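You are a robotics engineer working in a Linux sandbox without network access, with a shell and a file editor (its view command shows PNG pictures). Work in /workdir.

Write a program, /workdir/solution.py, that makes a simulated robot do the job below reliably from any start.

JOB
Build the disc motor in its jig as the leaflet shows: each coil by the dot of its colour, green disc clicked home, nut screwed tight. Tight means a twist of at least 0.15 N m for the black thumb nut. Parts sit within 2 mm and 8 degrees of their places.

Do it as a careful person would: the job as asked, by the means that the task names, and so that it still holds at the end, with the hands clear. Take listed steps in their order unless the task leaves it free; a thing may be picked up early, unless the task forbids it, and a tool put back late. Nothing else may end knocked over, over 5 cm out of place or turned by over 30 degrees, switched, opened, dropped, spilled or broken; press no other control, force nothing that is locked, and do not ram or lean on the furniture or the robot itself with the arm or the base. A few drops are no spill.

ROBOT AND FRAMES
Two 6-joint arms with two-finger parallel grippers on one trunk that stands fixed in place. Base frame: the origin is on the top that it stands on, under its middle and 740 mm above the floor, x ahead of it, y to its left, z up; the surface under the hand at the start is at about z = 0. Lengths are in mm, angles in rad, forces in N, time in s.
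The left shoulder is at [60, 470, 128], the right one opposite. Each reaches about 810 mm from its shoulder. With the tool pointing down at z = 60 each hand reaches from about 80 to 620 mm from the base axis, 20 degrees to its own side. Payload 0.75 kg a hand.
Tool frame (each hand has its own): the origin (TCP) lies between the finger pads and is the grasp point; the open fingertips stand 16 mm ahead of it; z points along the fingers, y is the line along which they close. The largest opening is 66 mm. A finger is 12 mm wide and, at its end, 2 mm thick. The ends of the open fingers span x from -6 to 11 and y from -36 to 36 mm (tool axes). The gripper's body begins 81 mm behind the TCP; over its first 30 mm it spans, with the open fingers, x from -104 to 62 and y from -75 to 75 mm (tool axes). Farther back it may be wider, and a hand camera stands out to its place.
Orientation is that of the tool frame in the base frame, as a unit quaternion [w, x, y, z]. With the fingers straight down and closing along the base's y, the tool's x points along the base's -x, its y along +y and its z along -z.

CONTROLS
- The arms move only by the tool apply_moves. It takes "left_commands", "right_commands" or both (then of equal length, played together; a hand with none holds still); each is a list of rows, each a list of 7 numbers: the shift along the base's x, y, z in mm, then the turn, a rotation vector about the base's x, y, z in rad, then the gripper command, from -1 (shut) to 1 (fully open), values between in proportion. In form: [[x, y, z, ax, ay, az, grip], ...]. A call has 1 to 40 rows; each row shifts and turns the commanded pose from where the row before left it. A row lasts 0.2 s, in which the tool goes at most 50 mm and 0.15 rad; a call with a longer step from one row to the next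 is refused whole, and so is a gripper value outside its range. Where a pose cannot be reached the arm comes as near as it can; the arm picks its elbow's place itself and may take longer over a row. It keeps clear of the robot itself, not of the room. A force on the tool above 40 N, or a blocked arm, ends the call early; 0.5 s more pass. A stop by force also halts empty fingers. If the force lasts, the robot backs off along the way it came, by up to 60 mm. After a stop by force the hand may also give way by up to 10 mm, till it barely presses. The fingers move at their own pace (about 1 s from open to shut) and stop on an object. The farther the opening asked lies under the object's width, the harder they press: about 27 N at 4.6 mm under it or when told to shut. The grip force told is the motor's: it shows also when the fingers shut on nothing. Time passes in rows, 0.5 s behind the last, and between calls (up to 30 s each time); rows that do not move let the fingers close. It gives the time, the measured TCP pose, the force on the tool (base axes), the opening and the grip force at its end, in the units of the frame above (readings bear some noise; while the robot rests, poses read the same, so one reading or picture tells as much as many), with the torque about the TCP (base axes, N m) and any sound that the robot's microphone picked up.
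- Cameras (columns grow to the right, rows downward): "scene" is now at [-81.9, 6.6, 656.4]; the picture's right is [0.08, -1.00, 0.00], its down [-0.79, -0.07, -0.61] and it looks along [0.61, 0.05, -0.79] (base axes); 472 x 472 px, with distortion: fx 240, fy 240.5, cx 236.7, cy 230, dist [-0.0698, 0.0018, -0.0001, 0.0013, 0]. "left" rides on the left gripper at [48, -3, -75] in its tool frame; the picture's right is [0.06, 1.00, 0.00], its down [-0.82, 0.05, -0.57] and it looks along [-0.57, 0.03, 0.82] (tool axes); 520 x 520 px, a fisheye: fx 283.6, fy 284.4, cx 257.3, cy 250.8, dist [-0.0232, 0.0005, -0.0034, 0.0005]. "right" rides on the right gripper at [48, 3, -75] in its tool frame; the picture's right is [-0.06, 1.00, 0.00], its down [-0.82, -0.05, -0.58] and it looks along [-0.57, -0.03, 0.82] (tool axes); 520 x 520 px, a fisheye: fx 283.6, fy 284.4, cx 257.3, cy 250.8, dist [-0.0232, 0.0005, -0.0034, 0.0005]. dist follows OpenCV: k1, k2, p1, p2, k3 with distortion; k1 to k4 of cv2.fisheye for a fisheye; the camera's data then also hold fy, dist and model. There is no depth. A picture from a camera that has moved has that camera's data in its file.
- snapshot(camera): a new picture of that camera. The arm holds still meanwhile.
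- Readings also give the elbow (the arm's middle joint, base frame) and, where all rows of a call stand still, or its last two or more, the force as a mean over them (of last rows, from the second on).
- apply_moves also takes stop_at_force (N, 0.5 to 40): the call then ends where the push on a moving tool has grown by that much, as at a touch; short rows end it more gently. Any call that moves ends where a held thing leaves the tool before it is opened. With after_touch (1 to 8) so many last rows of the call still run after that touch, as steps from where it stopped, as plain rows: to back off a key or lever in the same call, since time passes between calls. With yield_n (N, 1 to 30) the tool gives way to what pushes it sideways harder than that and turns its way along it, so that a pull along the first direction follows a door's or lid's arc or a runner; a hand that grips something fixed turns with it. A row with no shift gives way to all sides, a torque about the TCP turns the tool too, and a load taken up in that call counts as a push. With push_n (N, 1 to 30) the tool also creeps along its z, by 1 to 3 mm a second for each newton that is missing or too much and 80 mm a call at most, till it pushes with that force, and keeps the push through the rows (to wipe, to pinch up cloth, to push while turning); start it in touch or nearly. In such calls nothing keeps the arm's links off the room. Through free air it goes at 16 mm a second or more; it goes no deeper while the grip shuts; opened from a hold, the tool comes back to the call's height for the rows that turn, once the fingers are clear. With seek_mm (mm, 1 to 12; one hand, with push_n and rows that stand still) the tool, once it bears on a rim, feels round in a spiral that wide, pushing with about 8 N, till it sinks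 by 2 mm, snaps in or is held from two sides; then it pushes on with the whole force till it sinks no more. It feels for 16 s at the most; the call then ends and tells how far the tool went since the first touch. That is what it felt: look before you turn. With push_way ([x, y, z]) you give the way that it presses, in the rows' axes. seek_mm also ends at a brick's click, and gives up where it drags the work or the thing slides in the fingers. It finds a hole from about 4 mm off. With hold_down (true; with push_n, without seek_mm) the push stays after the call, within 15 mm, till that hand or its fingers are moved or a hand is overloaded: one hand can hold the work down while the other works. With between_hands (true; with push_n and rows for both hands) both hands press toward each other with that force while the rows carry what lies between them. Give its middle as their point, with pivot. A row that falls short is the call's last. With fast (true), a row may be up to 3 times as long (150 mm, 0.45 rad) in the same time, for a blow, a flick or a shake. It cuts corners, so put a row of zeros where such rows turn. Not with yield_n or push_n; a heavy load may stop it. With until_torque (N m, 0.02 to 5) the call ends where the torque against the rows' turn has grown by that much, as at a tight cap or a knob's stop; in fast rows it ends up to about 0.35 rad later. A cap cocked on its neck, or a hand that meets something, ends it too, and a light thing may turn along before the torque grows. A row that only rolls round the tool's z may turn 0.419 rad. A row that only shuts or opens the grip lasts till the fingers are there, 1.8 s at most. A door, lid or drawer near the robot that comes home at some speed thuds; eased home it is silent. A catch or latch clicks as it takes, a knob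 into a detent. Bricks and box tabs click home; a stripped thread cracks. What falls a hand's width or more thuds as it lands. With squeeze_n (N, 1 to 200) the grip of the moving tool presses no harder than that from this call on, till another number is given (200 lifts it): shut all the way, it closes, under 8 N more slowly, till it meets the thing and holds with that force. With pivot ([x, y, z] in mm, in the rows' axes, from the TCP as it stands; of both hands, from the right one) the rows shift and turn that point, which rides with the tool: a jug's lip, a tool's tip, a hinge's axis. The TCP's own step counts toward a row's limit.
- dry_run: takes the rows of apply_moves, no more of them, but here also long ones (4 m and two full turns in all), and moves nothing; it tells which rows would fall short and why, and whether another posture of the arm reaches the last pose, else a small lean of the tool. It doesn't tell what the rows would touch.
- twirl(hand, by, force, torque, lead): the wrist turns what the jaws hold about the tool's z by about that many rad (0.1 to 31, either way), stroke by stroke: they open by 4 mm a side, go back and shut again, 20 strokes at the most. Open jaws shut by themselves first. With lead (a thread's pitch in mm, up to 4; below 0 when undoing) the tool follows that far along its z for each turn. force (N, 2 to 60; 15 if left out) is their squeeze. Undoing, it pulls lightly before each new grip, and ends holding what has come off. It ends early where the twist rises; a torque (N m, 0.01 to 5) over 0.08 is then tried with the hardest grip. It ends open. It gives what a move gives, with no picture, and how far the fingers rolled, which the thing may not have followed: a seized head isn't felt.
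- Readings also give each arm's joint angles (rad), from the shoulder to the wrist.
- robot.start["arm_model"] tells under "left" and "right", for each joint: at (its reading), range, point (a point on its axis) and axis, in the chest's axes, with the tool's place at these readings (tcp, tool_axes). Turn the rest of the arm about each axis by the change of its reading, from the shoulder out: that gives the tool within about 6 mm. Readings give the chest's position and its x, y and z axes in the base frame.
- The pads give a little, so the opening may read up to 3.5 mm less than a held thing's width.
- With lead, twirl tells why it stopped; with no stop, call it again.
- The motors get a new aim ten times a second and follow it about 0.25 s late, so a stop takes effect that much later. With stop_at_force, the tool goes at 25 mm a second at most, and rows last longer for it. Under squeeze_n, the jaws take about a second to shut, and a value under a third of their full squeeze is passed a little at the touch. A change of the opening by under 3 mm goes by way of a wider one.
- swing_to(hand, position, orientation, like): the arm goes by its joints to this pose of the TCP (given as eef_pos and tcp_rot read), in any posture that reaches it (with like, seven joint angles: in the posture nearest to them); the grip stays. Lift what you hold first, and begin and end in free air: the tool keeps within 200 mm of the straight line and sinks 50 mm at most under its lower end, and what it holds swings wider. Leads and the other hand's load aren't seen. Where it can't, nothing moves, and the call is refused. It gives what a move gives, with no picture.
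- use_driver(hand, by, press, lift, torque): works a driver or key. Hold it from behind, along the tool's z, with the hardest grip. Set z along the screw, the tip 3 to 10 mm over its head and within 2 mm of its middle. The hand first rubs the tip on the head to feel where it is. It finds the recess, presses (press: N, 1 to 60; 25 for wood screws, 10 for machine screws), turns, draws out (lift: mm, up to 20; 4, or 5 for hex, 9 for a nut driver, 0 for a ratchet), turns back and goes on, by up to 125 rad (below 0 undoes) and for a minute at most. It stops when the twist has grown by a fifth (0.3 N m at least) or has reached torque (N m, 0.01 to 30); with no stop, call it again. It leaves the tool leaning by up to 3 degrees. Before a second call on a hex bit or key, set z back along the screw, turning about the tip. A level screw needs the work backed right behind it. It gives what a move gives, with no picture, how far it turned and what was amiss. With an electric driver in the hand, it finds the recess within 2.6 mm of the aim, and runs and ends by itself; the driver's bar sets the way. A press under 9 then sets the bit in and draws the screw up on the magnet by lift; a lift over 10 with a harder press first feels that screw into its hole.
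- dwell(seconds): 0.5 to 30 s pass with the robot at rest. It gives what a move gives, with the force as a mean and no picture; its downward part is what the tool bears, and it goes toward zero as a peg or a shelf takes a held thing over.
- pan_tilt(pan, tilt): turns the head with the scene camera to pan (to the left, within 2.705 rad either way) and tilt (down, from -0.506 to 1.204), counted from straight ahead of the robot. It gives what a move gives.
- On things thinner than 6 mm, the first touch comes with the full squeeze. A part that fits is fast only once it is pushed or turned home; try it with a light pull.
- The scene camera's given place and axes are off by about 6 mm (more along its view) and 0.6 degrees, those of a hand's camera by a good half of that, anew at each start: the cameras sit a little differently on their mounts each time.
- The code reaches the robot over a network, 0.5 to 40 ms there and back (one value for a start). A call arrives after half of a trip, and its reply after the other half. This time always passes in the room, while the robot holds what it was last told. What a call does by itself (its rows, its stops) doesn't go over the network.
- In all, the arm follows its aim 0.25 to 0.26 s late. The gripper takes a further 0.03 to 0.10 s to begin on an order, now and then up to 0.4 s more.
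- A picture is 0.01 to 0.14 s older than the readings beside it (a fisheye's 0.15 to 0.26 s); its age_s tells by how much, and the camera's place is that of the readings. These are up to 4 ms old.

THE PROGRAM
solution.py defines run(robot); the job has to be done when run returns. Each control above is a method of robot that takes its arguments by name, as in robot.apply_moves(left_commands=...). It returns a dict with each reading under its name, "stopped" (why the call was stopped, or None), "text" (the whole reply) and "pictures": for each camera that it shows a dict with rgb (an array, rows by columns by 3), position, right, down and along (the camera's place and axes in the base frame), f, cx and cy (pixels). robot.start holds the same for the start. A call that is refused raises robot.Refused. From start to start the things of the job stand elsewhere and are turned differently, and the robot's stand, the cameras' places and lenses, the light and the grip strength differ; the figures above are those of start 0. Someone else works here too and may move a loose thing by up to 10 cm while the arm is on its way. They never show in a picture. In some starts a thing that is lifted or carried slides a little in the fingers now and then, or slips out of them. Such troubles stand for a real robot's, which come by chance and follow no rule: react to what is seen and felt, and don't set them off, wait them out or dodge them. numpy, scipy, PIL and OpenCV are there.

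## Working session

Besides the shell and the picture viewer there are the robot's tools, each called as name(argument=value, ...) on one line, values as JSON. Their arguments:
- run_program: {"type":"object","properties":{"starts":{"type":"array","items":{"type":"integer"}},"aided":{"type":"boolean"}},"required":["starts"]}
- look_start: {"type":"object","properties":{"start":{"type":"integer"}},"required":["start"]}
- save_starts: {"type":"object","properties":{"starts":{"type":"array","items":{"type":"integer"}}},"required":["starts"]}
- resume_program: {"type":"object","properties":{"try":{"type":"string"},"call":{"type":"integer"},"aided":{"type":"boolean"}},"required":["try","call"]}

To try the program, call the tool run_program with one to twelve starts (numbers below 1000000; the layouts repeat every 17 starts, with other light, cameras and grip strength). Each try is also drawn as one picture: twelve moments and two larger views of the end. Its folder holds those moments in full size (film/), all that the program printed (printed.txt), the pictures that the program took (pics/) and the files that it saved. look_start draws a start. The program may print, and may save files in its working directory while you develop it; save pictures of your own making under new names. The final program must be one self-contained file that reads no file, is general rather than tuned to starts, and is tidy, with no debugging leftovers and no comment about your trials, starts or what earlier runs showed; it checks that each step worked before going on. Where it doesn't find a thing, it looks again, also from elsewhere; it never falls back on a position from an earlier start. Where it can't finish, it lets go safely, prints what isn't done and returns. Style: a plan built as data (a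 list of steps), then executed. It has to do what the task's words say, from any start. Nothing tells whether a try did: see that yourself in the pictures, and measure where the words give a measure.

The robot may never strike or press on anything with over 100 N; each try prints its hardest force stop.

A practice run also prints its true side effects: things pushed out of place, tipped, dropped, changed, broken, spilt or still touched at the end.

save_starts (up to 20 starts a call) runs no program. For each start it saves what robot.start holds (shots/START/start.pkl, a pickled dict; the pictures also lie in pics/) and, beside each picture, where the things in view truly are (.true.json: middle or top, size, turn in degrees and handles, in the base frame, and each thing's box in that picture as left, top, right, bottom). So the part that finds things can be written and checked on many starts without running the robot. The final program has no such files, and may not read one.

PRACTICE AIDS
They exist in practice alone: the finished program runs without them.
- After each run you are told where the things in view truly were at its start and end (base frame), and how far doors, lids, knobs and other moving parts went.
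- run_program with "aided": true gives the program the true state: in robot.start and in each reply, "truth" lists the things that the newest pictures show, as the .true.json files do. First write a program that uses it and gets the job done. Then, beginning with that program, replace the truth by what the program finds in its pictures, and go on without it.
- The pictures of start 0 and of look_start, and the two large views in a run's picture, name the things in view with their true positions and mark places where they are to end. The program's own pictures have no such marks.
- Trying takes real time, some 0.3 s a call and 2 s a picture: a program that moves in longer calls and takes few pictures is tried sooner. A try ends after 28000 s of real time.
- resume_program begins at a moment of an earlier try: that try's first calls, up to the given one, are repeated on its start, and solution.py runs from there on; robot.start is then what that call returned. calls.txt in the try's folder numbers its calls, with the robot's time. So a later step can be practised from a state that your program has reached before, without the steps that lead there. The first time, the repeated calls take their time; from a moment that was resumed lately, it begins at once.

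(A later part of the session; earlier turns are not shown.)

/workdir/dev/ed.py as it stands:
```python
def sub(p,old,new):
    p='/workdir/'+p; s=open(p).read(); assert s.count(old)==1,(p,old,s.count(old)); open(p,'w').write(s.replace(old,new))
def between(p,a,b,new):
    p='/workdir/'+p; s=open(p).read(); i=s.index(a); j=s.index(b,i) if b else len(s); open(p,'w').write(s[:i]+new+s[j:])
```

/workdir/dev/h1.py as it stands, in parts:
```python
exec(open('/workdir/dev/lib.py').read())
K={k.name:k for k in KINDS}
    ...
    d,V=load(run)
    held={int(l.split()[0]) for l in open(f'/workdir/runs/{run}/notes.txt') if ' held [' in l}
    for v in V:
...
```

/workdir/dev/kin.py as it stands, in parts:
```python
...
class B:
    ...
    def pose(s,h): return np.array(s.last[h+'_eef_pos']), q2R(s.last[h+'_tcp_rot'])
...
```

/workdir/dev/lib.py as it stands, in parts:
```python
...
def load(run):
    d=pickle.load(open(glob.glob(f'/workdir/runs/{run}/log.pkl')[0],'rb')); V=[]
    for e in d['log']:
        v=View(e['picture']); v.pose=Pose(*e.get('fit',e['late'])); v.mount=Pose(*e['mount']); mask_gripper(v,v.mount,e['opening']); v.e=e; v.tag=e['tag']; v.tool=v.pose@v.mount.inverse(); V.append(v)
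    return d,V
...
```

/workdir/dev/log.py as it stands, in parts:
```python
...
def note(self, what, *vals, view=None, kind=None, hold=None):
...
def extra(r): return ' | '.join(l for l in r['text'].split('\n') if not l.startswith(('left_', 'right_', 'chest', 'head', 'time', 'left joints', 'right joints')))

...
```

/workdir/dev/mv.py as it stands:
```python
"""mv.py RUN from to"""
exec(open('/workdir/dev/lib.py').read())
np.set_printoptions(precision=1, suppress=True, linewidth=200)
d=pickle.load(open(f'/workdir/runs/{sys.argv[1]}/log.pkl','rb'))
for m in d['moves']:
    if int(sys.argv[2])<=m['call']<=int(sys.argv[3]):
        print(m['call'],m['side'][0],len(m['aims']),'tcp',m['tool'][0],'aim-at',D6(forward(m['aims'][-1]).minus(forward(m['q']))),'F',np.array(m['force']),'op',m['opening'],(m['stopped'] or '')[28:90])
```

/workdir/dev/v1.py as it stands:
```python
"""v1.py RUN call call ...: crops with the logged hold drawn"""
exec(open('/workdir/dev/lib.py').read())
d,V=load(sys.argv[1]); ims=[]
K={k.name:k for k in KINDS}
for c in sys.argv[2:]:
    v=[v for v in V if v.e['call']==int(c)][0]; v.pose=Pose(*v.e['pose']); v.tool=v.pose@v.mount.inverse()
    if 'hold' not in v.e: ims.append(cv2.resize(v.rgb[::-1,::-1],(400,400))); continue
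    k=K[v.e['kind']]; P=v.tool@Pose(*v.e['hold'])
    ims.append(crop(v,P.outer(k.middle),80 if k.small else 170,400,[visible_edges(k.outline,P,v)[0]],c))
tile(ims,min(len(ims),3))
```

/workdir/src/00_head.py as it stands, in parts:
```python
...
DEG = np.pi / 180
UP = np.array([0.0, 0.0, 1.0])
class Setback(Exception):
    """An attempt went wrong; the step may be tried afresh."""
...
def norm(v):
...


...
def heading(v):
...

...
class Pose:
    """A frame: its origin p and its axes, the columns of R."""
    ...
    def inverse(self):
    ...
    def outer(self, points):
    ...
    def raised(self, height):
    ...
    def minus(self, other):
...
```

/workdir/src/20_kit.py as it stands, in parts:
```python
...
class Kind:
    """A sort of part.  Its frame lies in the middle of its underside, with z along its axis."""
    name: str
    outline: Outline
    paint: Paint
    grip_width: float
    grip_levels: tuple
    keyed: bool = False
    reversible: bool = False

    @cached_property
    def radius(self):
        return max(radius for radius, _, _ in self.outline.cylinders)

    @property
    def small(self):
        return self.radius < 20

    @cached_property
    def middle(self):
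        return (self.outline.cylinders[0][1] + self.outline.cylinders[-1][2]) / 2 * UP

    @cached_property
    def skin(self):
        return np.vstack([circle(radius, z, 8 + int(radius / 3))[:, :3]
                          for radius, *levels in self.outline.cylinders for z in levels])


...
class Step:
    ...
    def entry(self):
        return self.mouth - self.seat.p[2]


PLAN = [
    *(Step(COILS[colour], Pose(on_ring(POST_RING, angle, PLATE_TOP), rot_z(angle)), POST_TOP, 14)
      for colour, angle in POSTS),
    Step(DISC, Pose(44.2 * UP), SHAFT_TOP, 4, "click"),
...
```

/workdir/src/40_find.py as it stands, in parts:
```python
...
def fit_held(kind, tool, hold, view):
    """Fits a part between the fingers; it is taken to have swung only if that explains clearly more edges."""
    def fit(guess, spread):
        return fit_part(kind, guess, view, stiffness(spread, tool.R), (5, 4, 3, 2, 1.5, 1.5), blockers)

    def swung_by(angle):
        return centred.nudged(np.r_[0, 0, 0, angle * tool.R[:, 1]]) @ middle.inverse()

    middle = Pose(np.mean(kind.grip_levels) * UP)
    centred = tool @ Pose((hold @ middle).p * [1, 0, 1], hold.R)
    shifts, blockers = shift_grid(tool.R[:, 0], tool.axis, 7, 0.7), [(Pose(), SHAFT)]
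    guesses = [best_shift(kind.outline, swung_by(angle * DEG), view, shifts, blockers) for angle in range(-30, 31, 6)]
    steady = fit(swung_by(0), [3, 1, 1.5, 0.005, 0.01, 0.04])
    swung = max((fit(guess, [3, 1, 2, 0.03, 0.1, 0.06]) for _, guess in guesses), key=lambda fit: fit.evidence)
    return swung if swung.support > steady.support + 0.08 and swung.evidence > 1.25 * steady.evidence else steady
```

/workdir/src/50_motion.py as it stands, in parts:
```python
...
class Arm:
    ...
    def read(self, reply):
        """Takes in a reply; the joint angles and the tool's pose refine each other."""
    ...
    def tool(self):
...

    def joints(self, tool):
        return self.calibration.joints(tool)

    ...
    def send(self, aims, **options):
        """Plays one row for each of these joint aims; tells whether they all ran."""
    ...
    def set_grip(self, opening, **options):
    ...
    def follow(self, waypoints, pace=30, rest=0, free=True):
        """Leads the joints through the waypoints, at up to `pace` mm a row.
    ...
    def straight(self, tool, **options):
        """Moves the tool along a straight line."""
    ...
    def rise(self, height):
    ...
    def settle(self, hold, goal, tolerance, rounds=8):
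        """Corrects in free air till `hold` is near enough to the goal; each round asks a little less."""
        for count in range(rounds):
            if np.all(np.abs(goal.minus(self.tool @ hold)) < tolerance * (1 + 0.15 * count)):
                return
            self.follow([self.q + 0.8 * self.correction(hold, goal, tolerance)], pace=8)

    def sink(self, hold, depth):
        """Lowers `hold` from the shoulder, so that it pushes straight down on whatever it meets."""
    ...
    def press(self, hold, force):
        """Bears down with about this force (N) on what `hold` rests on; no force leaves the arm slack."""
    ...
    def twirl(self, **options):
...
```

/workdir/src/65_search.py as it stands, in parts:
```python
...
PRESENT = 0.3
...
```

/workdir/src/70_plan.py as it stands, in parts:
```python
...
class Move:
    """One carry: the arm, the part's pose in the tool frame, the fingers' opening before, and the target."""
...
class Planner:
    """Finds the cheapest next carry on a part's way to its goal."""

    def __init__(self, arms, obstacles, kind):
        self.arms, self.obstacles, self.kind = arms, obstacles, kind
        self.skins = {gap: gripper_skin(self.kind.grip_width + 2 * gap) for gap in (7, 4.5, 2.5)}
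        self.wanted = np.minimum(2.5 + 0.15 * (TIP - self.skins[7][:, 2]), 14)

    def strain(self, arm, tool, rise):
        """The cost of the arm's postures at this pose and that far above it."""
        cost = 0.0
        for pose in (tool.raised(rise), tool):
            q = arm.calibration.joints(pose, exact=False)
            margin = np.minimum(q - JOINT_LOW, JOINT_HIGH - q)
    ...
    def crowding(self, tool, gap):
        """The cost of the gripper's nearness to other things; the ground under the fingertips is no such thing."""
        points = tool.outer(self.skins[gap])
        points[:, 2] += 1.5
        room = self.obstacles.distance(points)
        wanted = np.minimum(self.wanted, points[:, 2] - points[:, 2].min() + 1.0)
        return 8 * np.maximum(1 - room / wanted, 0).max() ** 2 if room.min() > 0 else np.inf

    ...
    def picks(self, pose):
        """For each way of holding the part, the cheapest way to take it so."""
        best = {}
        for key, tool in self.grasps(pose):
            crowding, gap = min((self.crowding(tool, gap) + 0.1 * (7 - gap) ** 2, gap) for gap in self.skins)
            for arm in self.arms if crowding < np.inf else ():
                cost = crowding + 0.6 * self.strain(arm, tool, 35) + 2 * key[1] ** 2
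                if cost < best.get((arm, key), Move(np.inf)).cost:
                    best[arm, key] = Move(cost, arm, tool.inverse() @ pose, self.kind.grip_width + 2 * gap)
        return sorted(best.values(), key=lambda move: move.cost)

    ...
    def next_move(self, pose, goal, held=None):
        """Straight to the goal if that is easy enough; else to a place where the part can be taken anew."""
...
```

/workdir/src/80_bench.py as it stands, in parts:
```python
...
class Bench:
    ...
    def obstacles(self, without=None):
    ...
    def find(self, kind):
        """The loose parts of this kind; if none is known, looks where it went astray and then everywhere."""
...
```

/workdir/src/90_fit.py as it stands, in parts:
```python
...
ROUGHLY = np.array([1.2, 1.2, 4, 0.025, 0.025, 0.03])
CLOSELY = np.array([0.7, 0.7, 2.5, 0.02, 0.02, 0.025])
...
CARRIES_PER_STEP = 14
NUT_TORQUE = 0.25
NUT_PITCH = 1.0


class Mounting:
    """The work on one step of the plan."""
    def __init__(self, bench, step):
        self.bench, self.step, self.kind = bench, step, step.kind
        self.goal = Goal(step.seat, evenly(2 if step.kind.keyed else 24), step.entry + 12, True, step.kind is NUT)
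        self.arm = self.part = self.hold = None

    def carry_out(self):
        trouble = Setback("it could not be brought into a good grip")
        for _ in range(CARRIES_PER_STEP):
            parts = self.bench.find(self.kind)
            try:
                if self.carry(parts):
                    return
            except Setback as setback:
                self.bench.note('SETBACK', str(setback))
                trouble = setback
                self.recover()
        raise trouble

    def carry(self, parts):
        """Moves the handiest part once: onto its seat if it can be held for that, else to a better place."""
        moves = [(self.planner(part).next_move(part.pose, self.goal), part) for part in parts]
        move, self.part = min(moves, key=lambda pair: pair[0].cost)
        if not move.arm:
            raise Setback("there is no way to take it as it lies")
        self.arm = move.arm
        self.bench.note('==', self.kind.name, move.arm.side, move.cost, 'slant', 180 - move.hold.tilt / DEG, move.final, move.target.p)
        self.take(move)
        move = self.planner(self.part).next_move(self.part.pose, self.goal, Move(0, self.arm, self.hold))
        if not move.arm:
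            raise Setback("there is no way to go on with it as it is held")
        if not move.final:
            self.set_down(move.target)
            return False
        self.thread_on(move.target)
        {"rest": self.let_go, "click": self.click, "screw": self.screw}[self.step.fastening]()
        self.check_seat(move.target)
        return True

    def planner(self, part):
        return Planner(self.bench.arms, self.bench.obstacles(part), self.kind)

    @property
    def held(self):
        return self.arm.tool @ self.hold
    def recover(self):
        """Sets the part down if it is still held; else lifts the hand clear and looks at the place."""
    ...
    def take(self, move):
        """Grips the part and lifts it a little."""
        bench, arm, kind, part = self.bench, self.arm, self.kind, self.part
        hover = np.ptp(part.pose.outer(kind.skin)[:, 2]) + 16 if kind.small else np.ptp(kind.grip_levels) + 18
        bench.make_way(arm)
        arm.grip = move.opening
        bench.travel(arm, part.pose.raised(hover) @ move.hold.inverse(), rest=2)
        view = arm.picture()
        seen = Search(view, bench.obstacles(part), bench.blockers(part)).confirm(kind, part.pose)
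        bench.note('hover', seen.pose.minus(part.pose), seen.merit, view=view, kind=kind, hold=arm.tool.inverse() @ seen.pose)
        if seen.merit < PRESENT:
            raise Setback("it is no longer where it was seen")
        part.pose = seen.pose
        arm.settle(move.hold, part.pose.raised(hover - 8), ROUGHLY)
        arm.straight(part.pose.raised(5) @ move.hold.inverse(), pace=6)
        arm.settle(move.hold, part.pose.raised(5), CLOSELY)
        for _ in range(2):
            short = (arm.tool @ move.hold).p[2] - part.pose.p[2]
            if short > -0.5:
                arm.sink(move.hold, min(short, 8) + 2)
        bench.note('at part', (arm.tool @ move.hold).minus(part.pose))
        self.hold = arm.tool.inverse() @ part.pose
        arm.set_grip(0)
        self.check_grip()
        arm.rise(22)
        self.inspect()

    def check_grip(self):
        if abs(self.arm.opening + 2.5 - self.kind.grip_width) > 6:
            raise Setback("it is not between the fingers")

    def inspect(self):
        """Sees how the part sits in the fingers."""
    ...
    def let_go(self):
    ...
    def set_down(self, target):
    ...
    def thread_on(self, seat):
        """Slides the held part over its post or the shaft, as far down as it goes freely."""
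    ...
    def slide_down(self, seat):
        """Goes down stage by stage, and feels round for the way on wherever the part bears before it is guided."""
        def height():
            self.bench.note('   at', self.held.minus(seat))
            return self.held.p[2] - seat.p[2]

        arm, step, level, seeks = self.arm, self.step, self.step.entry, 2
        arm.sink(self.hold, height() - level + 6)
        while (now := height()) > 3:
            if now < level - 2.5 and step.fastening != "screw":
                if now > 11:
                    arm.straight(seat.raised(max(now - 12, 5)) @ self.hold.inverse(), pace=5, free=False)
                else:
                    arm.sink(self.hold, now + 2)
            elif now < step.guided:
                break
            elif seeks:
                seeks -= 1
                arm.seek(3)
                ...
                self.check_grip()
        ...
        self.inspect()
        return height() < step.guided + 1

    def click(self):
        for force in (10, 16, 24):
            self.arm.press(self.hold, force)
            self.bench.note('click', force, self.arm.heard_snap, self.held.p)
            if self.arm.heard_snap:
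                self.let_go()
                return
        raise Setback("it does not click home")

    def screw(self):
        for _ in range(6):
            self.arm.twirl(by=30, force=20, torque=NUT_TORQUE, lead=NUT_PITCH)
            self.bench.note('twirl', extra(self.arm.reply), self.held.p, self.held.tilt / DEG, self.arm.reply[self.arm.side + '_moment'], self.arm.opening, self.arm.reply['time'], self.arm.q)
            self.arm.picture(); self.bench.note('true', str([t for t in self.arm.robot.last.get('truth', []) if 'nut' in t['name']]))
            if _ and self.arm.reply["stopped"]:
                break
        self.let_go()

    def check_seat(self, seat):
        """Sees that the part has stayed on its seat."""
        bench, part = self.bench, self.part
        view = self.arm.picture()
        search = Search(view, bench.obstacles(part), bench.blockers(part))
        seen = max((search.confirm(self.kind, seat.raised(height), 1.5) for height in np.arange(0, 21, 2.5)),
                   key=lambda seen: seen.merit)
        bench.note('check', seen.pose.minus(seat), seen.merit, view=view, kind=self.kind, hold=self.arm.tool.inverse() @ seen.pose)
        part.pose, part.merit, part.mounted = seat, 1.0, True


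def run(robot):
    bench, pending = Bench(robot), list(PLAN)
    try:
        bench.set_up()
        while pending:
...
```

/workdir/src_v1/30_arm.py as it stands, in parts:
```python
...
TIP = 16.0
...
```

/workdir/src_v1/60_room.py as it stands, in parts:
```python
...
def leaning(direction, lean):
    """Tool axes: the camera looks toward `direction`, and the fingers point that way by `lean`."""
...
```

```bash
cd /workdir && awk '$1>=348 && $1<=445' runs/025_start9/notes.txt | grep -v sight | cut -c1-150; python dev/mv.py 025_start9 0 600 | grep -E "op [0-9.]+ .+" | cut -c1-200; echo; awk '$1>=271 && $1<=312' runs/025_start5/notes.txt | grep -v sight | cut -c1-150;  python dev/mv.py 025_start5 280 290
```

```text
  348 settled [ 0.2 -0.6 22.3 -0.1  0.2  0.4]
  348    at [ 0.2 -0.6 22.3 -0.1  0.2  0.4]
  349    at [ 0.1 -0.7 11.7 -1.   0.8  0.3]
  350    at [ 0.7 -0.6  4.6 -0.3 -0.1  0.2]
  351    at [ 0.3 -0.2  0.5 -0.3  0.1 -0. ]
  353 held [-0.4 -0.1  0.8 -0.   0.5 -0. ] 0.78 21.0
  353    at [ 1.   0.2 -0.2 -0.6  0.5  0.1]
  357 check [-0.7 -1.4  0.8 -0.3  0.   0. ] 0.64
  357 STEP nut 953
  360 seen nut [ 35.4 244.   21.6] 0.33 0.56
  362 == nut left 5.01 slant 0.0 False [-190.   80.    0.]
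  364 hover [-0.6 -0.7  0.4  0.2  0.4  0. ] 0.49
  370 at part [-0.2  0.8  0.2 -0.1  0.4  0.1]
  373 held [ 0.6  0.7 -0.3  0.   0.3 -0. ] 0.79 26.9
  375 held [ 0.   0.  -0.1 -0.   0.1 -0. ] 0.83 26.9
  378 down [ 0.7 -0.  -0.7  0.   0.2 -0.3]
  381 == nut right 0.01 slant 0.0 True [ 0.   0.  91.2]
  384 hover [ 0.2 -2.2  2.1  0.2 -0.3  0. ] 0.5
  390 at part [-0.   0.3 -2.1  0.2  0.5 -0. ]
  393 held [ -1.6   0.4  -2.2  -0.1 -19.8  -0.1] 0.9 26.6
  393 SETBACK there is no way to go on with it as it is held
  395 held [-0.   0.  -0.   0.  -0.1  0. ] 0.93 26.6
  397 held [-0.  -0.   0.1 -0.  -0.1 -0. ] 0.9 26.6
  399 down [-1.8 -1.3  2.3 -0.5  0.4  0. ]
  402 == nut right 0.01 slant 0.0 True [ 0.   0.  91.2]
  404 hover [ 0.4 -1.2 -0.5 -0.1  0.1 -0. ] 0.55
  407 at part [ 0.1 -0.8 -2.7 -0.3 -0.1 -0. ]
  410 held [ -0.4  -0.   -1.6   1.6 -19.2   0.2] 0.93 26.2
  410 SETBACK there is no way to go on with it as it is held
  412 held [-0.  -0.   0.   0.  -0.1  0. ] 0.94 26.2
  414 held [-0.1 -0.1  0.9 -0.  -0.1 -0. ] 0.89 26.2
  417 down [ 0.6 -0.8  3.9  0.1  0.2 -0.4]
  420 == nut right 0.01 slant 0.0 True [ 0.   0.  91.2]
  422 hover [-0.2 -1.5  0.  -0.2  0.1 -0. ] 0.5
  429 at part [-0.2 -0.3 -1.5 -0.1 -0.1  0.1]
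  432 held [ -0.6   0.5  -2.9  -0.2 -19.8  -0. ] 0.91 26.2
  432 SETBACK there is no way to go on with it as it is held
  434 held [ 0. -0. -0.  0. -0.  0.] 0.89 26.2
  436 held [-0.   0.   0.1  0.  -0.1  0. ] 0.87 26.2
  439 down [ 1.  -1.   4.2  0.   0.1 -0.4]
  442 == nut right 0.01 slant 0.0 True [ 0.   0.  91.2]
  444 hover [-0.2 -1.6 -0.  -0.3  0.2 -0. ] 0.48
286 l 2 tcp [-2.8  4.1 75.5] aim-at [-0.6  1.8 11.3  4.7  2.5 -0. ] F [-0.9  0.6  1.7] op 24.1 : it sank and bears again, or is held from two sides; the comm
339 r 2 tcp [-154.2  179.3   17.7] aim-at [  1.2  -6.7 -28.7  -1.9   1.1   0. ] F [ 0.8  6.1 -2. ] op 20.6 ): the force on the tool passed its limit at 46 N (the reading
562 r 2 tcp [ -0.1  -0.3 113.2] aim-at [ -0.1   2.2 -10.   -1.8   1.3  -0.6] F [-0.8 -1.7  0.5] op 26.2 ): it sank and bears again, or is held from two sides; the com

  271 check [ 0.   0.5  1.1 -0.6 -0.1  0. ] 0.66
  271 STEP rotor 795
  271 == rotor right 0.16 slant 0.0 True [ 0.   0.  48.2]
  274 hover [ 1.7  0.8 -0.3  0.1 -0.1 -0. ] 0.71
  280 at part [-0.8  0.2 -2.  -0.3  0.8 -0.2]
  283 held [-1.5  0.4 -2.4  0.1 -0.8 -0. ] 0.76 43.2
  284 SETBACK the right arm was stopped on its way
  294 seen rotor [ 14.2 -86.8  49.7] 24.24 0.78
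  296 seen rotor [ 14.2 -87.1  49.1] 24.3 0.66
  298 seen rotor [ 13.8 -86.5  49.2] 24.29 0.76
  298 == rotor right 0.19 slant 0.0 True [ 0.   0.  48.2]
  300 hover [ 0.1 -0.5  0.3 -0.2  0.1  0.1] 0.77
  303 at part [-1.7 -1.  -2.5 -0.4  0.6 -0.1]
  306 held [-0.8 -1.5 -2.   0.4 -0.4  0. ] 0.78 43.5
  308 held [ 0.3 -0.  -0.2  0.1  0.1  0. ] 0.78 43.5
  311 settled [ 0.4  0.4 58.3  0.4  0.   0.3]
  311    at [ 0.4  0.4 58.3  0.4  0.   0.3]
  312    at [-0.9  0.  47.5 -0.4  0.9  0.4]
280 r 3 tcp [  -4.6 -190.7   43.7] aim-at [-3.  -1.8 -6.5 -0.4  1.1  0. ] F [0.  0.3 0.8] op 58.2 
281 r 2 tcp [  -5.8 -191.5   41.9] aim-at [-1.8 -1.  -4.7 -0.1  0.6 -0. ] F [-1.3 -0.1  2.6] op 43.2 
282 r 6 tcp [  -7.1 -192.4   62.3] aim-at [ 3.9  2.9  8.4  1.  -1.1 -0.1] F [ 0.1 -0.1 -7. ] op 43.2 
284 r 13 tcp [  1.8   1.4 140.6] aim-at [-2.   1.9 -3.5  0.2  0.5 -0.2] F [1.5 1.6 1.2] op 0.0 d): the held thing left the tool; the commanded pose is now th
285 r 6 tcp [  1.4   0.9 158. ] aim-at [ 1.1  1.4  5.   0.6 -0.5 -0.4] F [ 0.1 -1.8 -1.8] op 0.0 
286 r 3 tcp [  2.5   1.7 157.8] aim-at [-1.  -0.8  0.3 -0.3  0.3  0. ] F [3.3 3.8 1.5] op 0.0 
287 r 2 tcp [  2.6   1.9 157. ] aim-at [-1.2 -1.   1.1 -0.3  0.4  0. ] F [2.4 3.1 1.6] op 8.0 
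288 r 8 tcp [  0.1   0.2 186.3] aim-at [ 2.1  1.6 -1.2 -0.3  0.1 -0.5] F [-4.7 -5.5 -2.8] op 8.0 
289 r 15 tcp [-35.3 -46.7 130.6] aim-at [-3.4 -0.1  0.2  0.  -0.5  0.4] F [3.6 4.4 0.9] op 66.0 
```

```bash
cd /workdir && awk '$1>=323 && $1<=346' runs/025_start9/notes.txt | cut -c1-150; grep "seen collar" runs/025_start9/notes.txt; python dev/mv.py 025_start9 325 342 | cut -c1-200; python dev/h1.py 025_start9 025_start7 025_start5; python dev/v1.py 025_start9 325 341 393 410
```

```text
  323 check [ 0.5 -0.6 -0.  -0.1  0.3  0. ] 0.74
  323 STEP collar 893
  323 == collar right 3.5 slant 24.0 True [ 0.   0.  82.2]
  325 hover [ 1.3  0.6  0.  -0.2 -0.4 -0. ] 0.82
  338 at part [ 1.   2.6 10.  -0.4 -0.2 -0.8]
  341 held [-5.7  2.1 -7.3 -0.4 -0.1  0.3] 0.77 21.0
  343 held [-0.2 -0.   0.4  0.  -0.2 -0. ] 0.73 21.0
  35 seen collar [-152.1  177.9    3.5] 0.04 0.86
326 r 1 tcp [-155.   175.3   30.1] aim-at [-1.4  1.5 -5.   0.1 -0.2  0.2] F [-0.2 -6.9  0.2] op 35.7 
327 r 1 tcp [-154.2  178.3   30.8] aim-at [-1.4  0.2 -5.2 -0.2 -0.2  0. ] F [-0.5 -4.6 -1.4] op 35.7 
328 r 2 tcp [-152.7  179.2   27.8] aim-at [  1.6  -0.3 -11.1  -0.7   0.4  -0.3] F [-1.8 -9.5  4.6] op 36.0 
329 r 1 tcp [-152.7  179.2   27.8] aim-at [  0.7  -1.7 -14.2  -1.4   0.6   0.1] F [-1.6 -6.3  6.1] op 36.0 
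330 r 1 tcp [-152.9  179.3   27.6] aim-at [  0.2  -2.3 -14.3  -1.    0.7  -0.1] F [-2.  -8.3  9.4] op 36.0 
331 r 1 tcp [-152.8  179.3   27.5] aim-at [ -0.5  -5.4 -18.6  -1.7   1.   -0.9] F [-1.8 -1.  11.8] op 36.0 
332 r 1 tcp [-152.5  179.3   27.5] aim-at [ -0.9  -5.9 -19.2  -1.9   1.1  -0.5] F [-2.4 -2.9 13.1] op 35.7 
333 r 1 tcp [-152.6  179.5   27.3] aim-at [ -0.9  -7.3 -20.5  -2.1   1.1  -0.2] F [-2.  -1.1 15.5] op 35.7 
334 r 1 tcp [-152.8  179.5   27.1] aim-at [ -0.7  -8.9 -22.2  -2.6   1.1  -0.6] F [-1.3 -1.2 17.3] op 35.3 
335 r 1 tcp [-152.7  179.4   27. ] aim-at [ -0.6  -8.9 -22.2  -2.4   1.2  -1. ] F [-0.8 -2.1 18.1] op 35.3 
336 r 1 tcp [-152.7  179.6   26.9] aim-at [ -0.6  -9.  -22.1  -2.2   1.2  -1. ] F [-1.3 -3.4 20. ] op 35.3 
337 r 4 tcp [-152.7  179.8   26.8] aim-at [  0.   -6.8 -28.   -2.2   1.   -0.4] F [-1.8 -5.7 28.8] op 36.4 
338 r 4 tcp [-152.7  180.6   26.6] aim-at [ -0.4  -8.  -37.7  -2.7   1.2  -0.2] F [-5.3 -6.4 36.5] op 37.4 
339 r 2 tcp [-154.2  179.3   17.7] aim-at [  1.2  -6.7 -28.7  -1.9   1.1   0. ] F [ 0.8  6.1 -2. ] op 20.6 ): the force on the tool passed its limit at 46 N (the reading
340 r 6 tcp [-154.2  180.1   46. ] aim-at [-0.1  1.9  3.8  0.7  0.1 -0. ] F [ 1.   2.3 -2.3] op 21.0 
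342 r 12 tcp [  0.3  -1.8 138.9] aim-at [-2.4 -3.2 -4.  -0.4 -0.5  0.2] F [3.4 4.5 0.2] op 21.0 
217 blue c 0.71 82 30 | 0.69 89 30 [-0.8  0.  -0.5 -0.  -7.1  0.2] 
232 blue c 0.77 82 34 | 0.73 90 34 [ 0.5 -0.   0.   0.5  3.5 -0. ] 
288 bearin 0.75 32 13 | 0.79 41 18 [ 1.3 -0.4 -2.5  0.3  3.5 -0.3] 
397 nut 0.89 30 16 | 0.77 41 17 [-2.4 -0.   3.1 -0.1 16.7 -0. ] 
414 nut 0.88 28 15 | 0.75 40 16 [-2.5 -0.   3.2 -1.3 17.5 -0.3] 
436 nut 0.86 29 15 | 0.78 37 16 [-2.3 -0.1  3.   0.4 16.3  0.1] 
467 nut 0.92 29 16 | 0.81 37 17 [-2.3 -0.   3.  -0.1 15.3 -0. ] 
494 nut 0.87 28 15 | 0.79 38 17 [-2.3 -0.   3.1 -0.2 14.8 -0. ] 
513 nut 0.91 28 16 | 0.80 39 18 [-2.3  0.   3.1  0.3 14.8  0.1] 
532 nut 0.94 28 16 | 0.81 37 17 [-2.1 -0.1  2.8 -0.1 14.3 -0. ] 
534 nut 0.86 28 14 | 0.79 37 16 [-2.  -0.1  2.7  0.1 15.2  0. ] 
553 nut 0.70 38 13 | 0.77 37 16 [ 0.2  0.1  0.1  0.2 -4.9 -0. ] 
555 nut 0.70 39 14 | 0.74 37 14 [ 0.2  0.1 -0.1  0.3 -4.2  0. ] 
238 bearin 0.72 55 21 | 0.81 54 25 [ 0.5 -0.  -0.4 -0.2 -3.6 -0. ] 
247 bearin 0.83 29 14 | 0.68 47 15 [ 3.1 -0.1 10.2  0.3 20.3 -0. ] 
302 collar 0.83 34 16 | 0.75 43 17 [ 0.9  0.1 -2.  -0.1  3.8  0.1] 
318 nut 0.74 39 15 | 0.84 33 16 [  2.8  -0.1  -3.1  -0.2 -21.7  -0.1] 
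336 nut 0.77 40 17 | 0.79 40 18 [ 0.2  0.1 -0.1 -0.5 -4.  -0. ] 
345 nut 0.74 38 15 | 0.78 38 16 [ 0.4  0.1 -0.4  0.  -4.   0. ] 
267 bearin 0.71 30 11 | 0.74 40 16 [ 1.5  0.1 -2.5  0.2  3.4 -0.2] 
```

View /workdir/pics/m1.png

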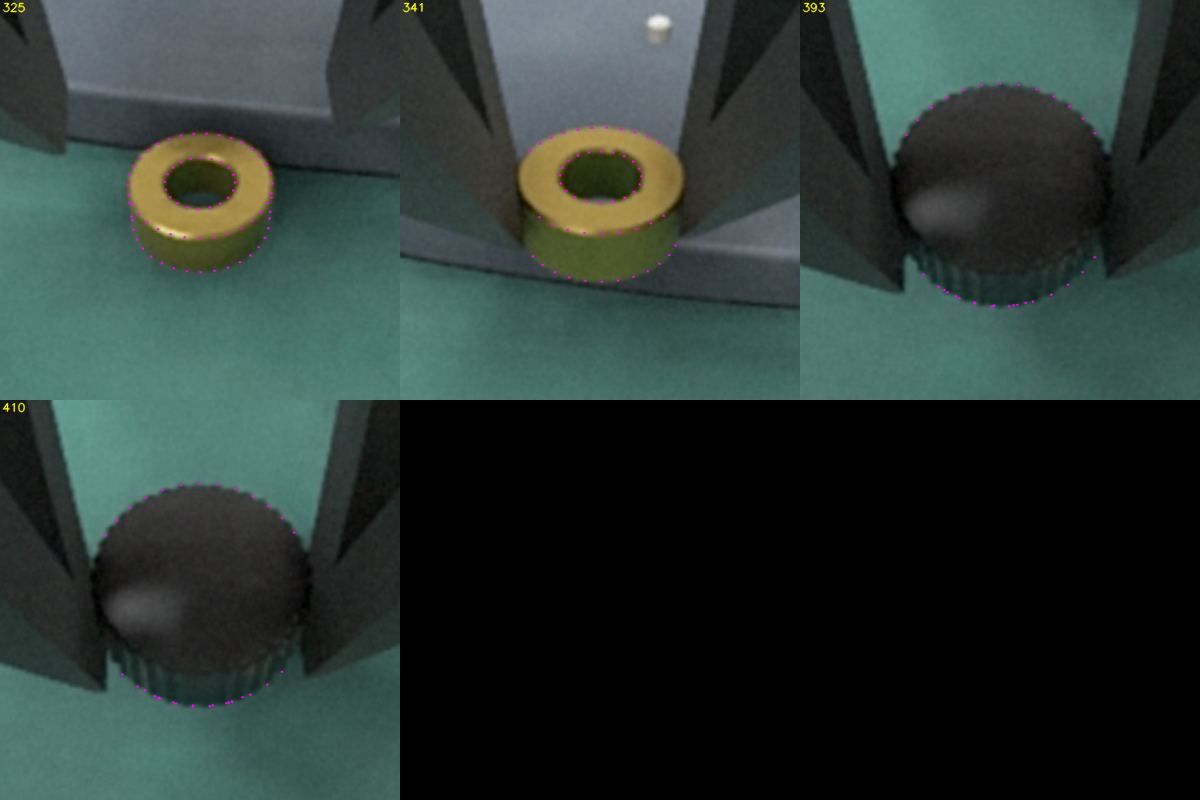

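```bash
cd /workdir && cat > dev/k1.py <<'E'
exec(open('/workdir/dev/lib.py').read())
np.set_printoptions(precision=1, suppress=True, linewidth=220,formatter={'float':lambda x:'%5.1f'%x})
for run in sys.argv[1:]:
    d=pickle.load(open(f'/workdir/runs/{run}/log.pkl','rb')); M={m['call']:m for m in d['moves']}
    L=open(f'/workdir/runs/{run}/notes.txt').read().split('\n')
    for i,l in enumerate(L):
        if ' settled ' in l:
            m=M[int(l.split()[0])+1]; g=lambda l:np.array(l[l.index('[')+1:l.index(']')].split(),float)
            if m['tag']=='nut' and '024' in run: continue
            print(m['side'][0],m['tag'][:4],'el %.1f'%m['q'][2],'lead',1e3*(m['a0']-m['q0'])[:5],'aim',1e3*(m['aims'][-1]-m['q0'])[[1,3,4]],'did',1e3*(m['q']-m['q0'])[:5],g(l)[:3],g(L[i+2])[:3],'SEEK'*('SEEK' in L[i+3]+L[i+4]))
E
python dev/k1.py 025_start{5,7,9} | sort
```

```text
l bear el 1.2 lead [  0.3 -19.4   5.1  -4.0  -4.2] aim [ 25.9   8.3  -4.7] did [  0.5  17.9  -0.1   7.1  -4.6] [ -0.3   0.5  45.7] [  1.1   0.9  35.1] SEEK
l bear el 1.2 lead [ -2.6 -19.2   7.2  -6.1   0.4] aim [ 29.5  -6.8  -4.5] did [ -0.2  18.9   7.7   1.6 -15.5] [  0.1  -0.0  47.8] [  0.4  -0.3  34.7] 
l blue el 1.2 lead [ -5.8 -19.8   7.0  -1.5   2.1] aim [ 27.2   9.2  -7.4] did [ -1.9  16.2   1.3  13.8 -11.3] [ -0.2   0.3  20.3] [  0.6   0.5  10.8] 
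l blue el 1.4 lead [ -5.2  12.6   5.8  -1.5  -1.3] aim [ 31.4  -3.0 -11.4] did [  0.0   9.1   2.6  -5.1 -10.4] [  0.3   0.0  22.1] [ -0.5  -0.6  16.7] SEEK
l coll el 1.1 lead [ -7.7 -16.8  -0.7   3.2  -5.6] aim [ 32.6  -4.3  -8.5] did [ -0.8  21.2   0.8  -5.2  -7.5] [ -0.0  -0.0  24.3] [ -1.1  -1.3  12.0] 
l coll el 1.2 lead [ -4.6 -19.2   6.7  -2.2  -5.1] aim [ 31.5  -3.1  -7.4] did [  0.5  24.6  -0.1  -6.8  -6.2] [ -0.6   0.4  24.0] [ -1.1  -0.4   9.5] SEEK
l red  el 1.1 lead [  4.0  14.0   0.2   2.3   0.7] aim [ 31.0  -3.9  -9.4] did [  0.8   8.0  -0.4  -0.9  -5.7] [  0.1   0.1  21.3] [  0.7  -0.3  17.1] SEEK
l red  el 1.1 lead [ -5.8 -16.6   6.6   2.7   3.5] aim [ 27.1   7.0  -7.6] did [ -0.6  20.5  -1.4   1.9  -3.1] [  0.0   0.1  20.1] [ -0.4   0.8   8.5] 
l red  el 1.2 lead [ -5.6 -12.2   9.8  -5.9   1.6] aim [ 32.4  -7.7  -9.8] did [ -0.4  11.0   0.5  -5.5  -9.6] [  0.4   0.1  22.8] [  0.3  -1.1  17.0] SEEK
l yell el 1.2 lead [ -2.7   8.6  -2.8   4.0   6.2] aim [ 33.6   5.0 -10.6] did [ -0.5  13.3  -5.2   0.9  -4.0] [ -0.3  -0.4  23.6] [ -0.1  -1.7  17.8] SEEK
r bear el 1.4 lead [  5.1  11.8   5.9  -1.0  -1.8] aim [ 34.0   5.8  -4.3] did [  0.6  24.5   0.9   0.9  -2.1] [  0.0  -0.3  47.5] [ -0.6  -0.5  35.9] 
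r blue el 1.0 lead [ -5.3 -13.9   1.9   4.7  -6.6] aim [ 34.3   8.7 -14.6] did [ -1.0  25.6   1.0   3.1 -12.5] [ -0.4  -0.2  22.9] [ -0.4   0.0   9.3] 
r blue el 1.3 lead [  3.0 -17.5   2.5  -6.3   4.1] aim [ 32.2   5.2  -7.0] did [ -2.2  17.8   4.5   8.7 -13.5] [ -0.1   0.1  21.7] [  0.5   0.2  11.8] 
r blue el 1.9 lead [  4.3  12.5   6.5   6.7  -3.3] aim [ 36.7  -3.4 -11.0] did [  0.6  12.2   0.9  -5.0  -7.0] [  0.4   0.4  22.3] [  0.5   0.5  17.0] SEEK
r blue el 1.9 lead [ -6.4  -8.3   6.5   4.7  -4.1] aim [ 41.9  -5.9 -15.2] did [  0.1  29.6   0.5  -4.6 -12.5] [  0.3   0.0  24.3] [  0.0   0.0  11.6] 
r coll el 1.7 lead [  8.1  11.0  10.1  -3.9  -6.8] aim [ 32.6   3.4  -9.2] did [  0.4  21.0   1.8  -1.5  -4.8] [  0.2  -0.6  22.3] [  0.1  -0.7  11.7] 
r gree el 1.2 lead [  5.4 -15.8   4.3  -3.4   3.8] aim [ 38.3   5.1  -5.4] did [  0.6  25.9   2.4   7.0  -9.8] [ -0.6   0.2  63.1] [ -1.3   2.0  49.9] 
r gree el 1.2 lead [  6.4 -16.7   4.0   0.1  -3.7] aim [ 37.2   6.3  -5.8] did [  1.7  25.8   0.1   9.0  -4.6] [ -0.3  -0.1  62.2] [ -2.6   1.4  49.7] 
r gree el 1.2 lead [ -3.8 -14.3   3.1   1.6  -2.6] aim [ 36.8   3.3  -3.0] did [  0.2  27.1  -0.1   5.7  -2.8] [  0.4   0.5  62.5] [ -0.8   1.1  48.8] 
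r nut el 1.2 lead [  0.2 -12.3   2.5  -4.6  -3.0] aim [ 34.3   4.4  -5.4] did [  0.2   7.3   3.2   0.5 -11.6] [ -0.2   0.5  14.3] [  0.5   1.8   9.8] SEEK
r nut el 1.2 lead [  2.1  -9.9   0.2  -2.5   1.0] aim [ 35.1   3.6   0.9] did [ -0.7  12.7   3.9   3.5  -7.3] [ -0.7  -0.4  14.6] [ -0.8   0.1   7.2] 
r nut el 1.4 lead [  7.2 -17.0   5.7   1.2  -4.6] aim [ 38.1   6.5  -6.8] did [  2.4  18.9   0.3  -1.7  -0.1] [  0.4   0.2  15.4] [ -0.6   0.1   6.6] 
r red  el 1.1 lead [ -1.3 -13.5   5.4   1.7  -1.4] aim [ 37.4   5.8 -11.6] did [ -1.1  15.7   0.4   3.5  -8.4] [ -0.3  -0.4  24.0] [ -0.3  -0.1  16.0] SEEK
r red  el 1.8 lead [  4.2 -10.9  12.7  -1.4  -1.7] aim [ 40.1   8.4  -9.7] did [ -0.1  28.6   0.1   3.2  -9.2] [ -0.1   0.4  23.8] [ -0.3  -0.1  11.0] 
r red  el 2.0 lead [  3.2  13.2   1.3 -10.3  -3.0] aim [ 37.0  11.4 -10.8] did [ -0.9  11.8   0.1  12.6  -9.2] [ -1.2   0.1  21.5] [ -0.9   1.4  17.3] SEEK
r roto el 1.1 lead [ -2.6 -17.1   3.7   3.5   3.9] aim [ 36.4   4.9   3.9] did [  0.0  18.5   5.3   3.4  -3.2] [  0.4   0.4  58.3] [ -0.9   0.0  47.5] 
r roto el 1.2 lead [ -0.2 -20.4   5.8   6.1   3.2] aim [ 34.6   8.2  -4.7] did [ -0.0  25.8   1.1   4.0  -0.0] [  0.5   0.1  57.5] [ -0.8  -0.1  44.5] 
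r roto el 1.3 lead [ -2.6 -19.1   4.8  -0.6   1.4] aim [ 34.4   5.6  -4.2] did [ -4.9  18.8   6.5   5.6 -12.2] [  0.4  -0.3  56.7] [  1.5  -0.4  46.1] 
r yell el 1.2 lead [  4.6 -10.9   3.3  -1.5   2.8] aim [ 35.1   3.5  -8.2] did [  1.2  20.8   0.3   0.2  -9.4] [  0.0  -0.4  23.1] [ -0.3   0.1  12.3] 
r yell el 1.3 lead [ -3.8 -21.0  11.6   2.8  -5.0] aim [ 33.6   4.9 -13.1] did [ -1.7  23.3  -0.1   4.7 -12.3] [ -0.6  -0.3  22.3] [ -0.2   0.3  10.7] 
r yell el 1.4 lead [  7.2  -9.9  -0.5  -6.3   6.2] aim [ 36.3   7.2  -9.9] did [  0.6  10.3   3.2   7.0 -11.1] [  0.4   0.3  22.7] [ -0.1   1.8  17.2] SEEK
r yell el 1.4 lead [ -4.5 -21.0   6.6   2.7  -9.0] aim [ 32.6   4.7 -16.7] did [  0.2  12.0   1.4   0.2 -10.2] [ -0.0  -0.5  21.6] [  0.2   0.2  15.2] 
r yell el 1.5 lead [ -4.5   8.1  16.4   3.5 -10.0] aim [ 37.3   6.7 -19.3] did [ -0.1  24.4   4.4  -0.1 -14.5] [  0.0  -0.3  23.4] [ -0.3  -0.6  10.8] 
```

```bash
cd /workdir && python - <<'E'
exec(open('/workdir/dev/ed.py').read())
sub('src/40_find.py','swung.support > steady.support + 0.08 and swung.evidence > 1.25 * steady.evidence','swung.evidence > steady.evidence + 8')
sub('src/70_plan.py','return 8 * np.maximum','return 15 * np.maximum')
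sub('src/70_plan.py','''    """Finds the cheapest next carry on a part's way to its goal."""

    def __init__(self, arms, obstacles, kind):
        self.arms, self.obstacles, self.kind = arms, obstacles, kind
''','''    """Finds the cheapest next carry on a part's way to its goal; grasps like those that failed cost more."""

    def __init__(self, arms, obstacles, kind, failed_grasps):
        self.arms, self.obstacles, self.kind, self.failed_grasps = arms, obstacles, kind, failed_grasps
''')
sub('src/70_plan.py','''            for arm in self.arms if crowding < np.inf else ():
                cost = crowding + 0.6''','''            likeness = sum(np.exp(-norm(tool.minus(other) / np.repeat([25, 0.6], 3)) ** 2) for other in self.failed_grasps)
            for arm in self.arms if crowding < np.inf else ():
                cost = crowding + 6 * likeness + 0.6''')
sub('src/50_motion.py','''            if np.all(np.abs(goal.minus(self.tool @ hold)) < tolerance * (1 + 0.15 * count)):''','''            if self.bears or np.all(np.abs(goal.minus(self.tool @ hold)) < tolerance * (1 + 0.15 * count)):''')
sub('src/50_motion.py','''    def joints(self, tool):''','''    @property
    def bears(self):
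        return self.reply[self.side + "_wrist_force"][2] > 8

    def joints(self, tool):''')
between('src/90_fit.py','        self.arm = self.part = self.hold = None','    def planner(','''        self.arm = self.part = self.hold = None
        self.failed_grasps = []

    def carry_out(self):
        trouble = Setback("it could not be brought into a good grip")
        for _ in range(CARRIES_PER_STEP):
            parts = self.bench.find(self.kind)
            try:
                if self.carry([part for part in parts if self.step.guides(part.pose)] or parts):
                    return
            except Setback as setback:
                self.bench.note('SETBACK', str(setback))
                trouble = setback
                self.recover()
        raise trouble

    def carry(self, parts):
        """Moves the handiest part once: onto its seat if it can be held for that, else to a better place."""
        moves = [(self.planner(part).next_move(part.pose, self.goal), part) for part in parts]
        move, self.part = min(moves, key=lambda pair: pair[0].cost)
        if not move.arm:
            raise Setback("there is no way to take it as it lies")
        self.arm = move.arm
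        self.arm.heard_snap = False
        self.bench.note('==', self.kind.name, move.arm.side, move.cost, 'slant', 180 - move.hold.tilt / DEG, move.final, self.part.middle, move.target.p)
        self.take(move)
        if not self.step.guides(self.part.pose):
            self.arm.rise(22)
            self.inspect()
            move = self.planner(self.part).next_move(self.part.pose, self.goal, Move(0, self.arm, self.hold))
            if not move.arm:
                raise Setback("there is no way to go on with it as it is held")
            if not move.final:
                self.set_down(move.target)
                return False
            self.thread_on(move.target)
        {"rest": self.let_go, "click": self.click, "screw": self.screw}[self.step.fastening]()
        self.check_seat(move.target)
        return True

''')
sub('src/90_fit.py','self.bench.obstacles(part), self.kind)','self.bench.obstacles(part), self.kind, self.failed_grasps)')
sub('src/90_fit.py','"""Grips the part and lifts it a little."""','"""Looks at the part from just above it, goes down and grips it."""')
between('src/90_fit.py','        part.pose = seen.pose\n','    def check_grip(','''        part.pose = seen.pose
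        self.failed_grasps.append(part.pose @ move.hold.inverse())
        arm.settle(move.hold, part.pose.raised(hover - 8), ROUGHLY)
        arm.straight(part.pose.raised(5) @ move.hold.inverse(), pace=6)
        arm.settle(move.hold, part.pose.raised(5), CLOSELY)
        for _ in range(2):
            if short() > -0.5 and not arm.bears:
                arm.sink(move.hold, min(short(), 7) + 2)
        bench.note('at part', (arm.tool @ move.hold).minus(part.pose))
        if short() > 5:
            raise Setback("the fingers do not get down beside it")
        self.hold = arm.tool.inverse() @ part.pose
        arm.set_grip(0)
        self.check_grip()
        self.failed_grasps.pop()

''')
sub('src/90_fit.py','''        bench, arm, kind, part = self.bench, self.arm, self.kind, self.part
''','''        def short():
            return (arm.tool @ move.hold).p[2] - part.pose.p[2]

        bench, arm, kind, part = self.bench, self.arm, self.kind, self.part
''')
sub('src/90_fit.py','while (now := height()) > 3:','while (now := height()) > 3 and not arm.heard_snap:')
sub('src/90_fit.py','return height() < step.guided + 1','return arm.heard_snap or height() < step.guided + 1')
between('src/90_fit.py','    def click(','    def check_seat(','''    def click(self):
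        """Presses till the snap is heard; a disc that is home already shows that by its height."""
        for force in (10, 16, 24):
            self.arm.press(self.hold, force)
            self.bench.note('click', force, self.arm.heard_snap, self.held.p)
            if self.arm.heard_snap:
                break
        home = self.arm.heard_snap or self.held.p[2] < self.step.seat.p[2] + 1
        self.let_go()
        if not home:
            raise Setback("it does not click home")

    def screw(self):
        """Turns the nut down stroke by stroke, centring the hand anew each time, till the twist has risen."""
        arm, foot, travel = self.arm, np.array([*self.held.p[:2], self.step.seat.p[2]]), NUT_TRAVEL
        self.hold = None
        for _ in range(16):
            arm.twirl(by=NUT_STROKE, force=20, torque=NUT_TORQUE, lead=NUT_PITCH)
            self.bench.note('twirl', extra(arm.reply), arm.tool.outer(TIP * UP), 180 - arm.tool.tilt / DEG, arm.opening, arm.reply['time'], arm.q[5])
            if arm.reply["stopped"]:
                break
            travel = max(travel - NUT_PITCH * arm.reply["fingers rolled"] / (2 * np.pi), 0)
            arm.grip = self.kind.grip_width + 20
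            arm.follow([np.r_[arm.q[:5], -NUT_STROKE / 2]])
            upright = leaning(heading(-arm.tool.R[:, 0]), 0)
            arm.settle(Pose(TIP * UP), Pose(foot + travel * UP, upright), CLOSELY)
            self.bench.note('centred', arm.tool.outer(TIP * UP), arm.reply['time'])
        tight = "torque asked for" in str(arm.reply["stopped"])
        self.let_go()
        if not tight:
            raise Setback("it does not tighten")

''')
sub('src/90_fit.py','NUT_PITCH = 1.0\n','NUT_PITCH = 1.0\nNUT_TRAVEL = 6.0\nNUT_STROKE = 5.0\n')
sub('src/90_fit.py','''        part.pose, part.merit, part.mounted = seat''','''        if seen.merit < PRESENT or norm(seen.pose.p - seat.p) > 5:
            raise Setback("it is not on its seat")
        part.pose, part.merit, part.mounted = seat''')
sub('src/20_kit.py','''        return self.mouth - self.seat.p[2]
''','''        return self.mouth - self.seat.p[2]

    def guides(self, pose):
        x, y, z = pose.p - self.seat.p
        return np.hypot(x, y) < 4 and z < self.guided + 1 and pose.tilt < 8 * DEG
''')
E
cat > dev/torque.py <<'E'
_screw = Mounting.screw
def screw(self):
    let = self.let_go
    def probe():
        a = self.arm; a.grip = 48; a.follow([np.r_[a.q[:5], 0]])
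        a.settle(Pose(TIP * UP), Pose((0, 0, 92), leaning(heading(-a.tool.R[:, 0]), 0)), CLOSELY)
        for grip, ways in ((48, (1, -1)), (0, (-1,))):
            a.set_grip(grip)
            for way in ways:
                out = []
                for i in range(6 if grip else 14):
                    a.send([a.aim + [0, 0, 0, 0, 0, way * (0.012 if i < 8 else 0.05)]])
                    out.append('%.0f:%.2f' % (1000 * a.q[5], -a.reply[a.side + '_moment'][2]))
                self.bench.note('PROBE', grip, way, ' '.join(out))
        let()
    self.let_go = probe
    try: _screw(self)
    finally: self.let_go = let
Mounting.screw = screw
E
python dev/build.py log.py torque.py
```

```text
1833 lines
```

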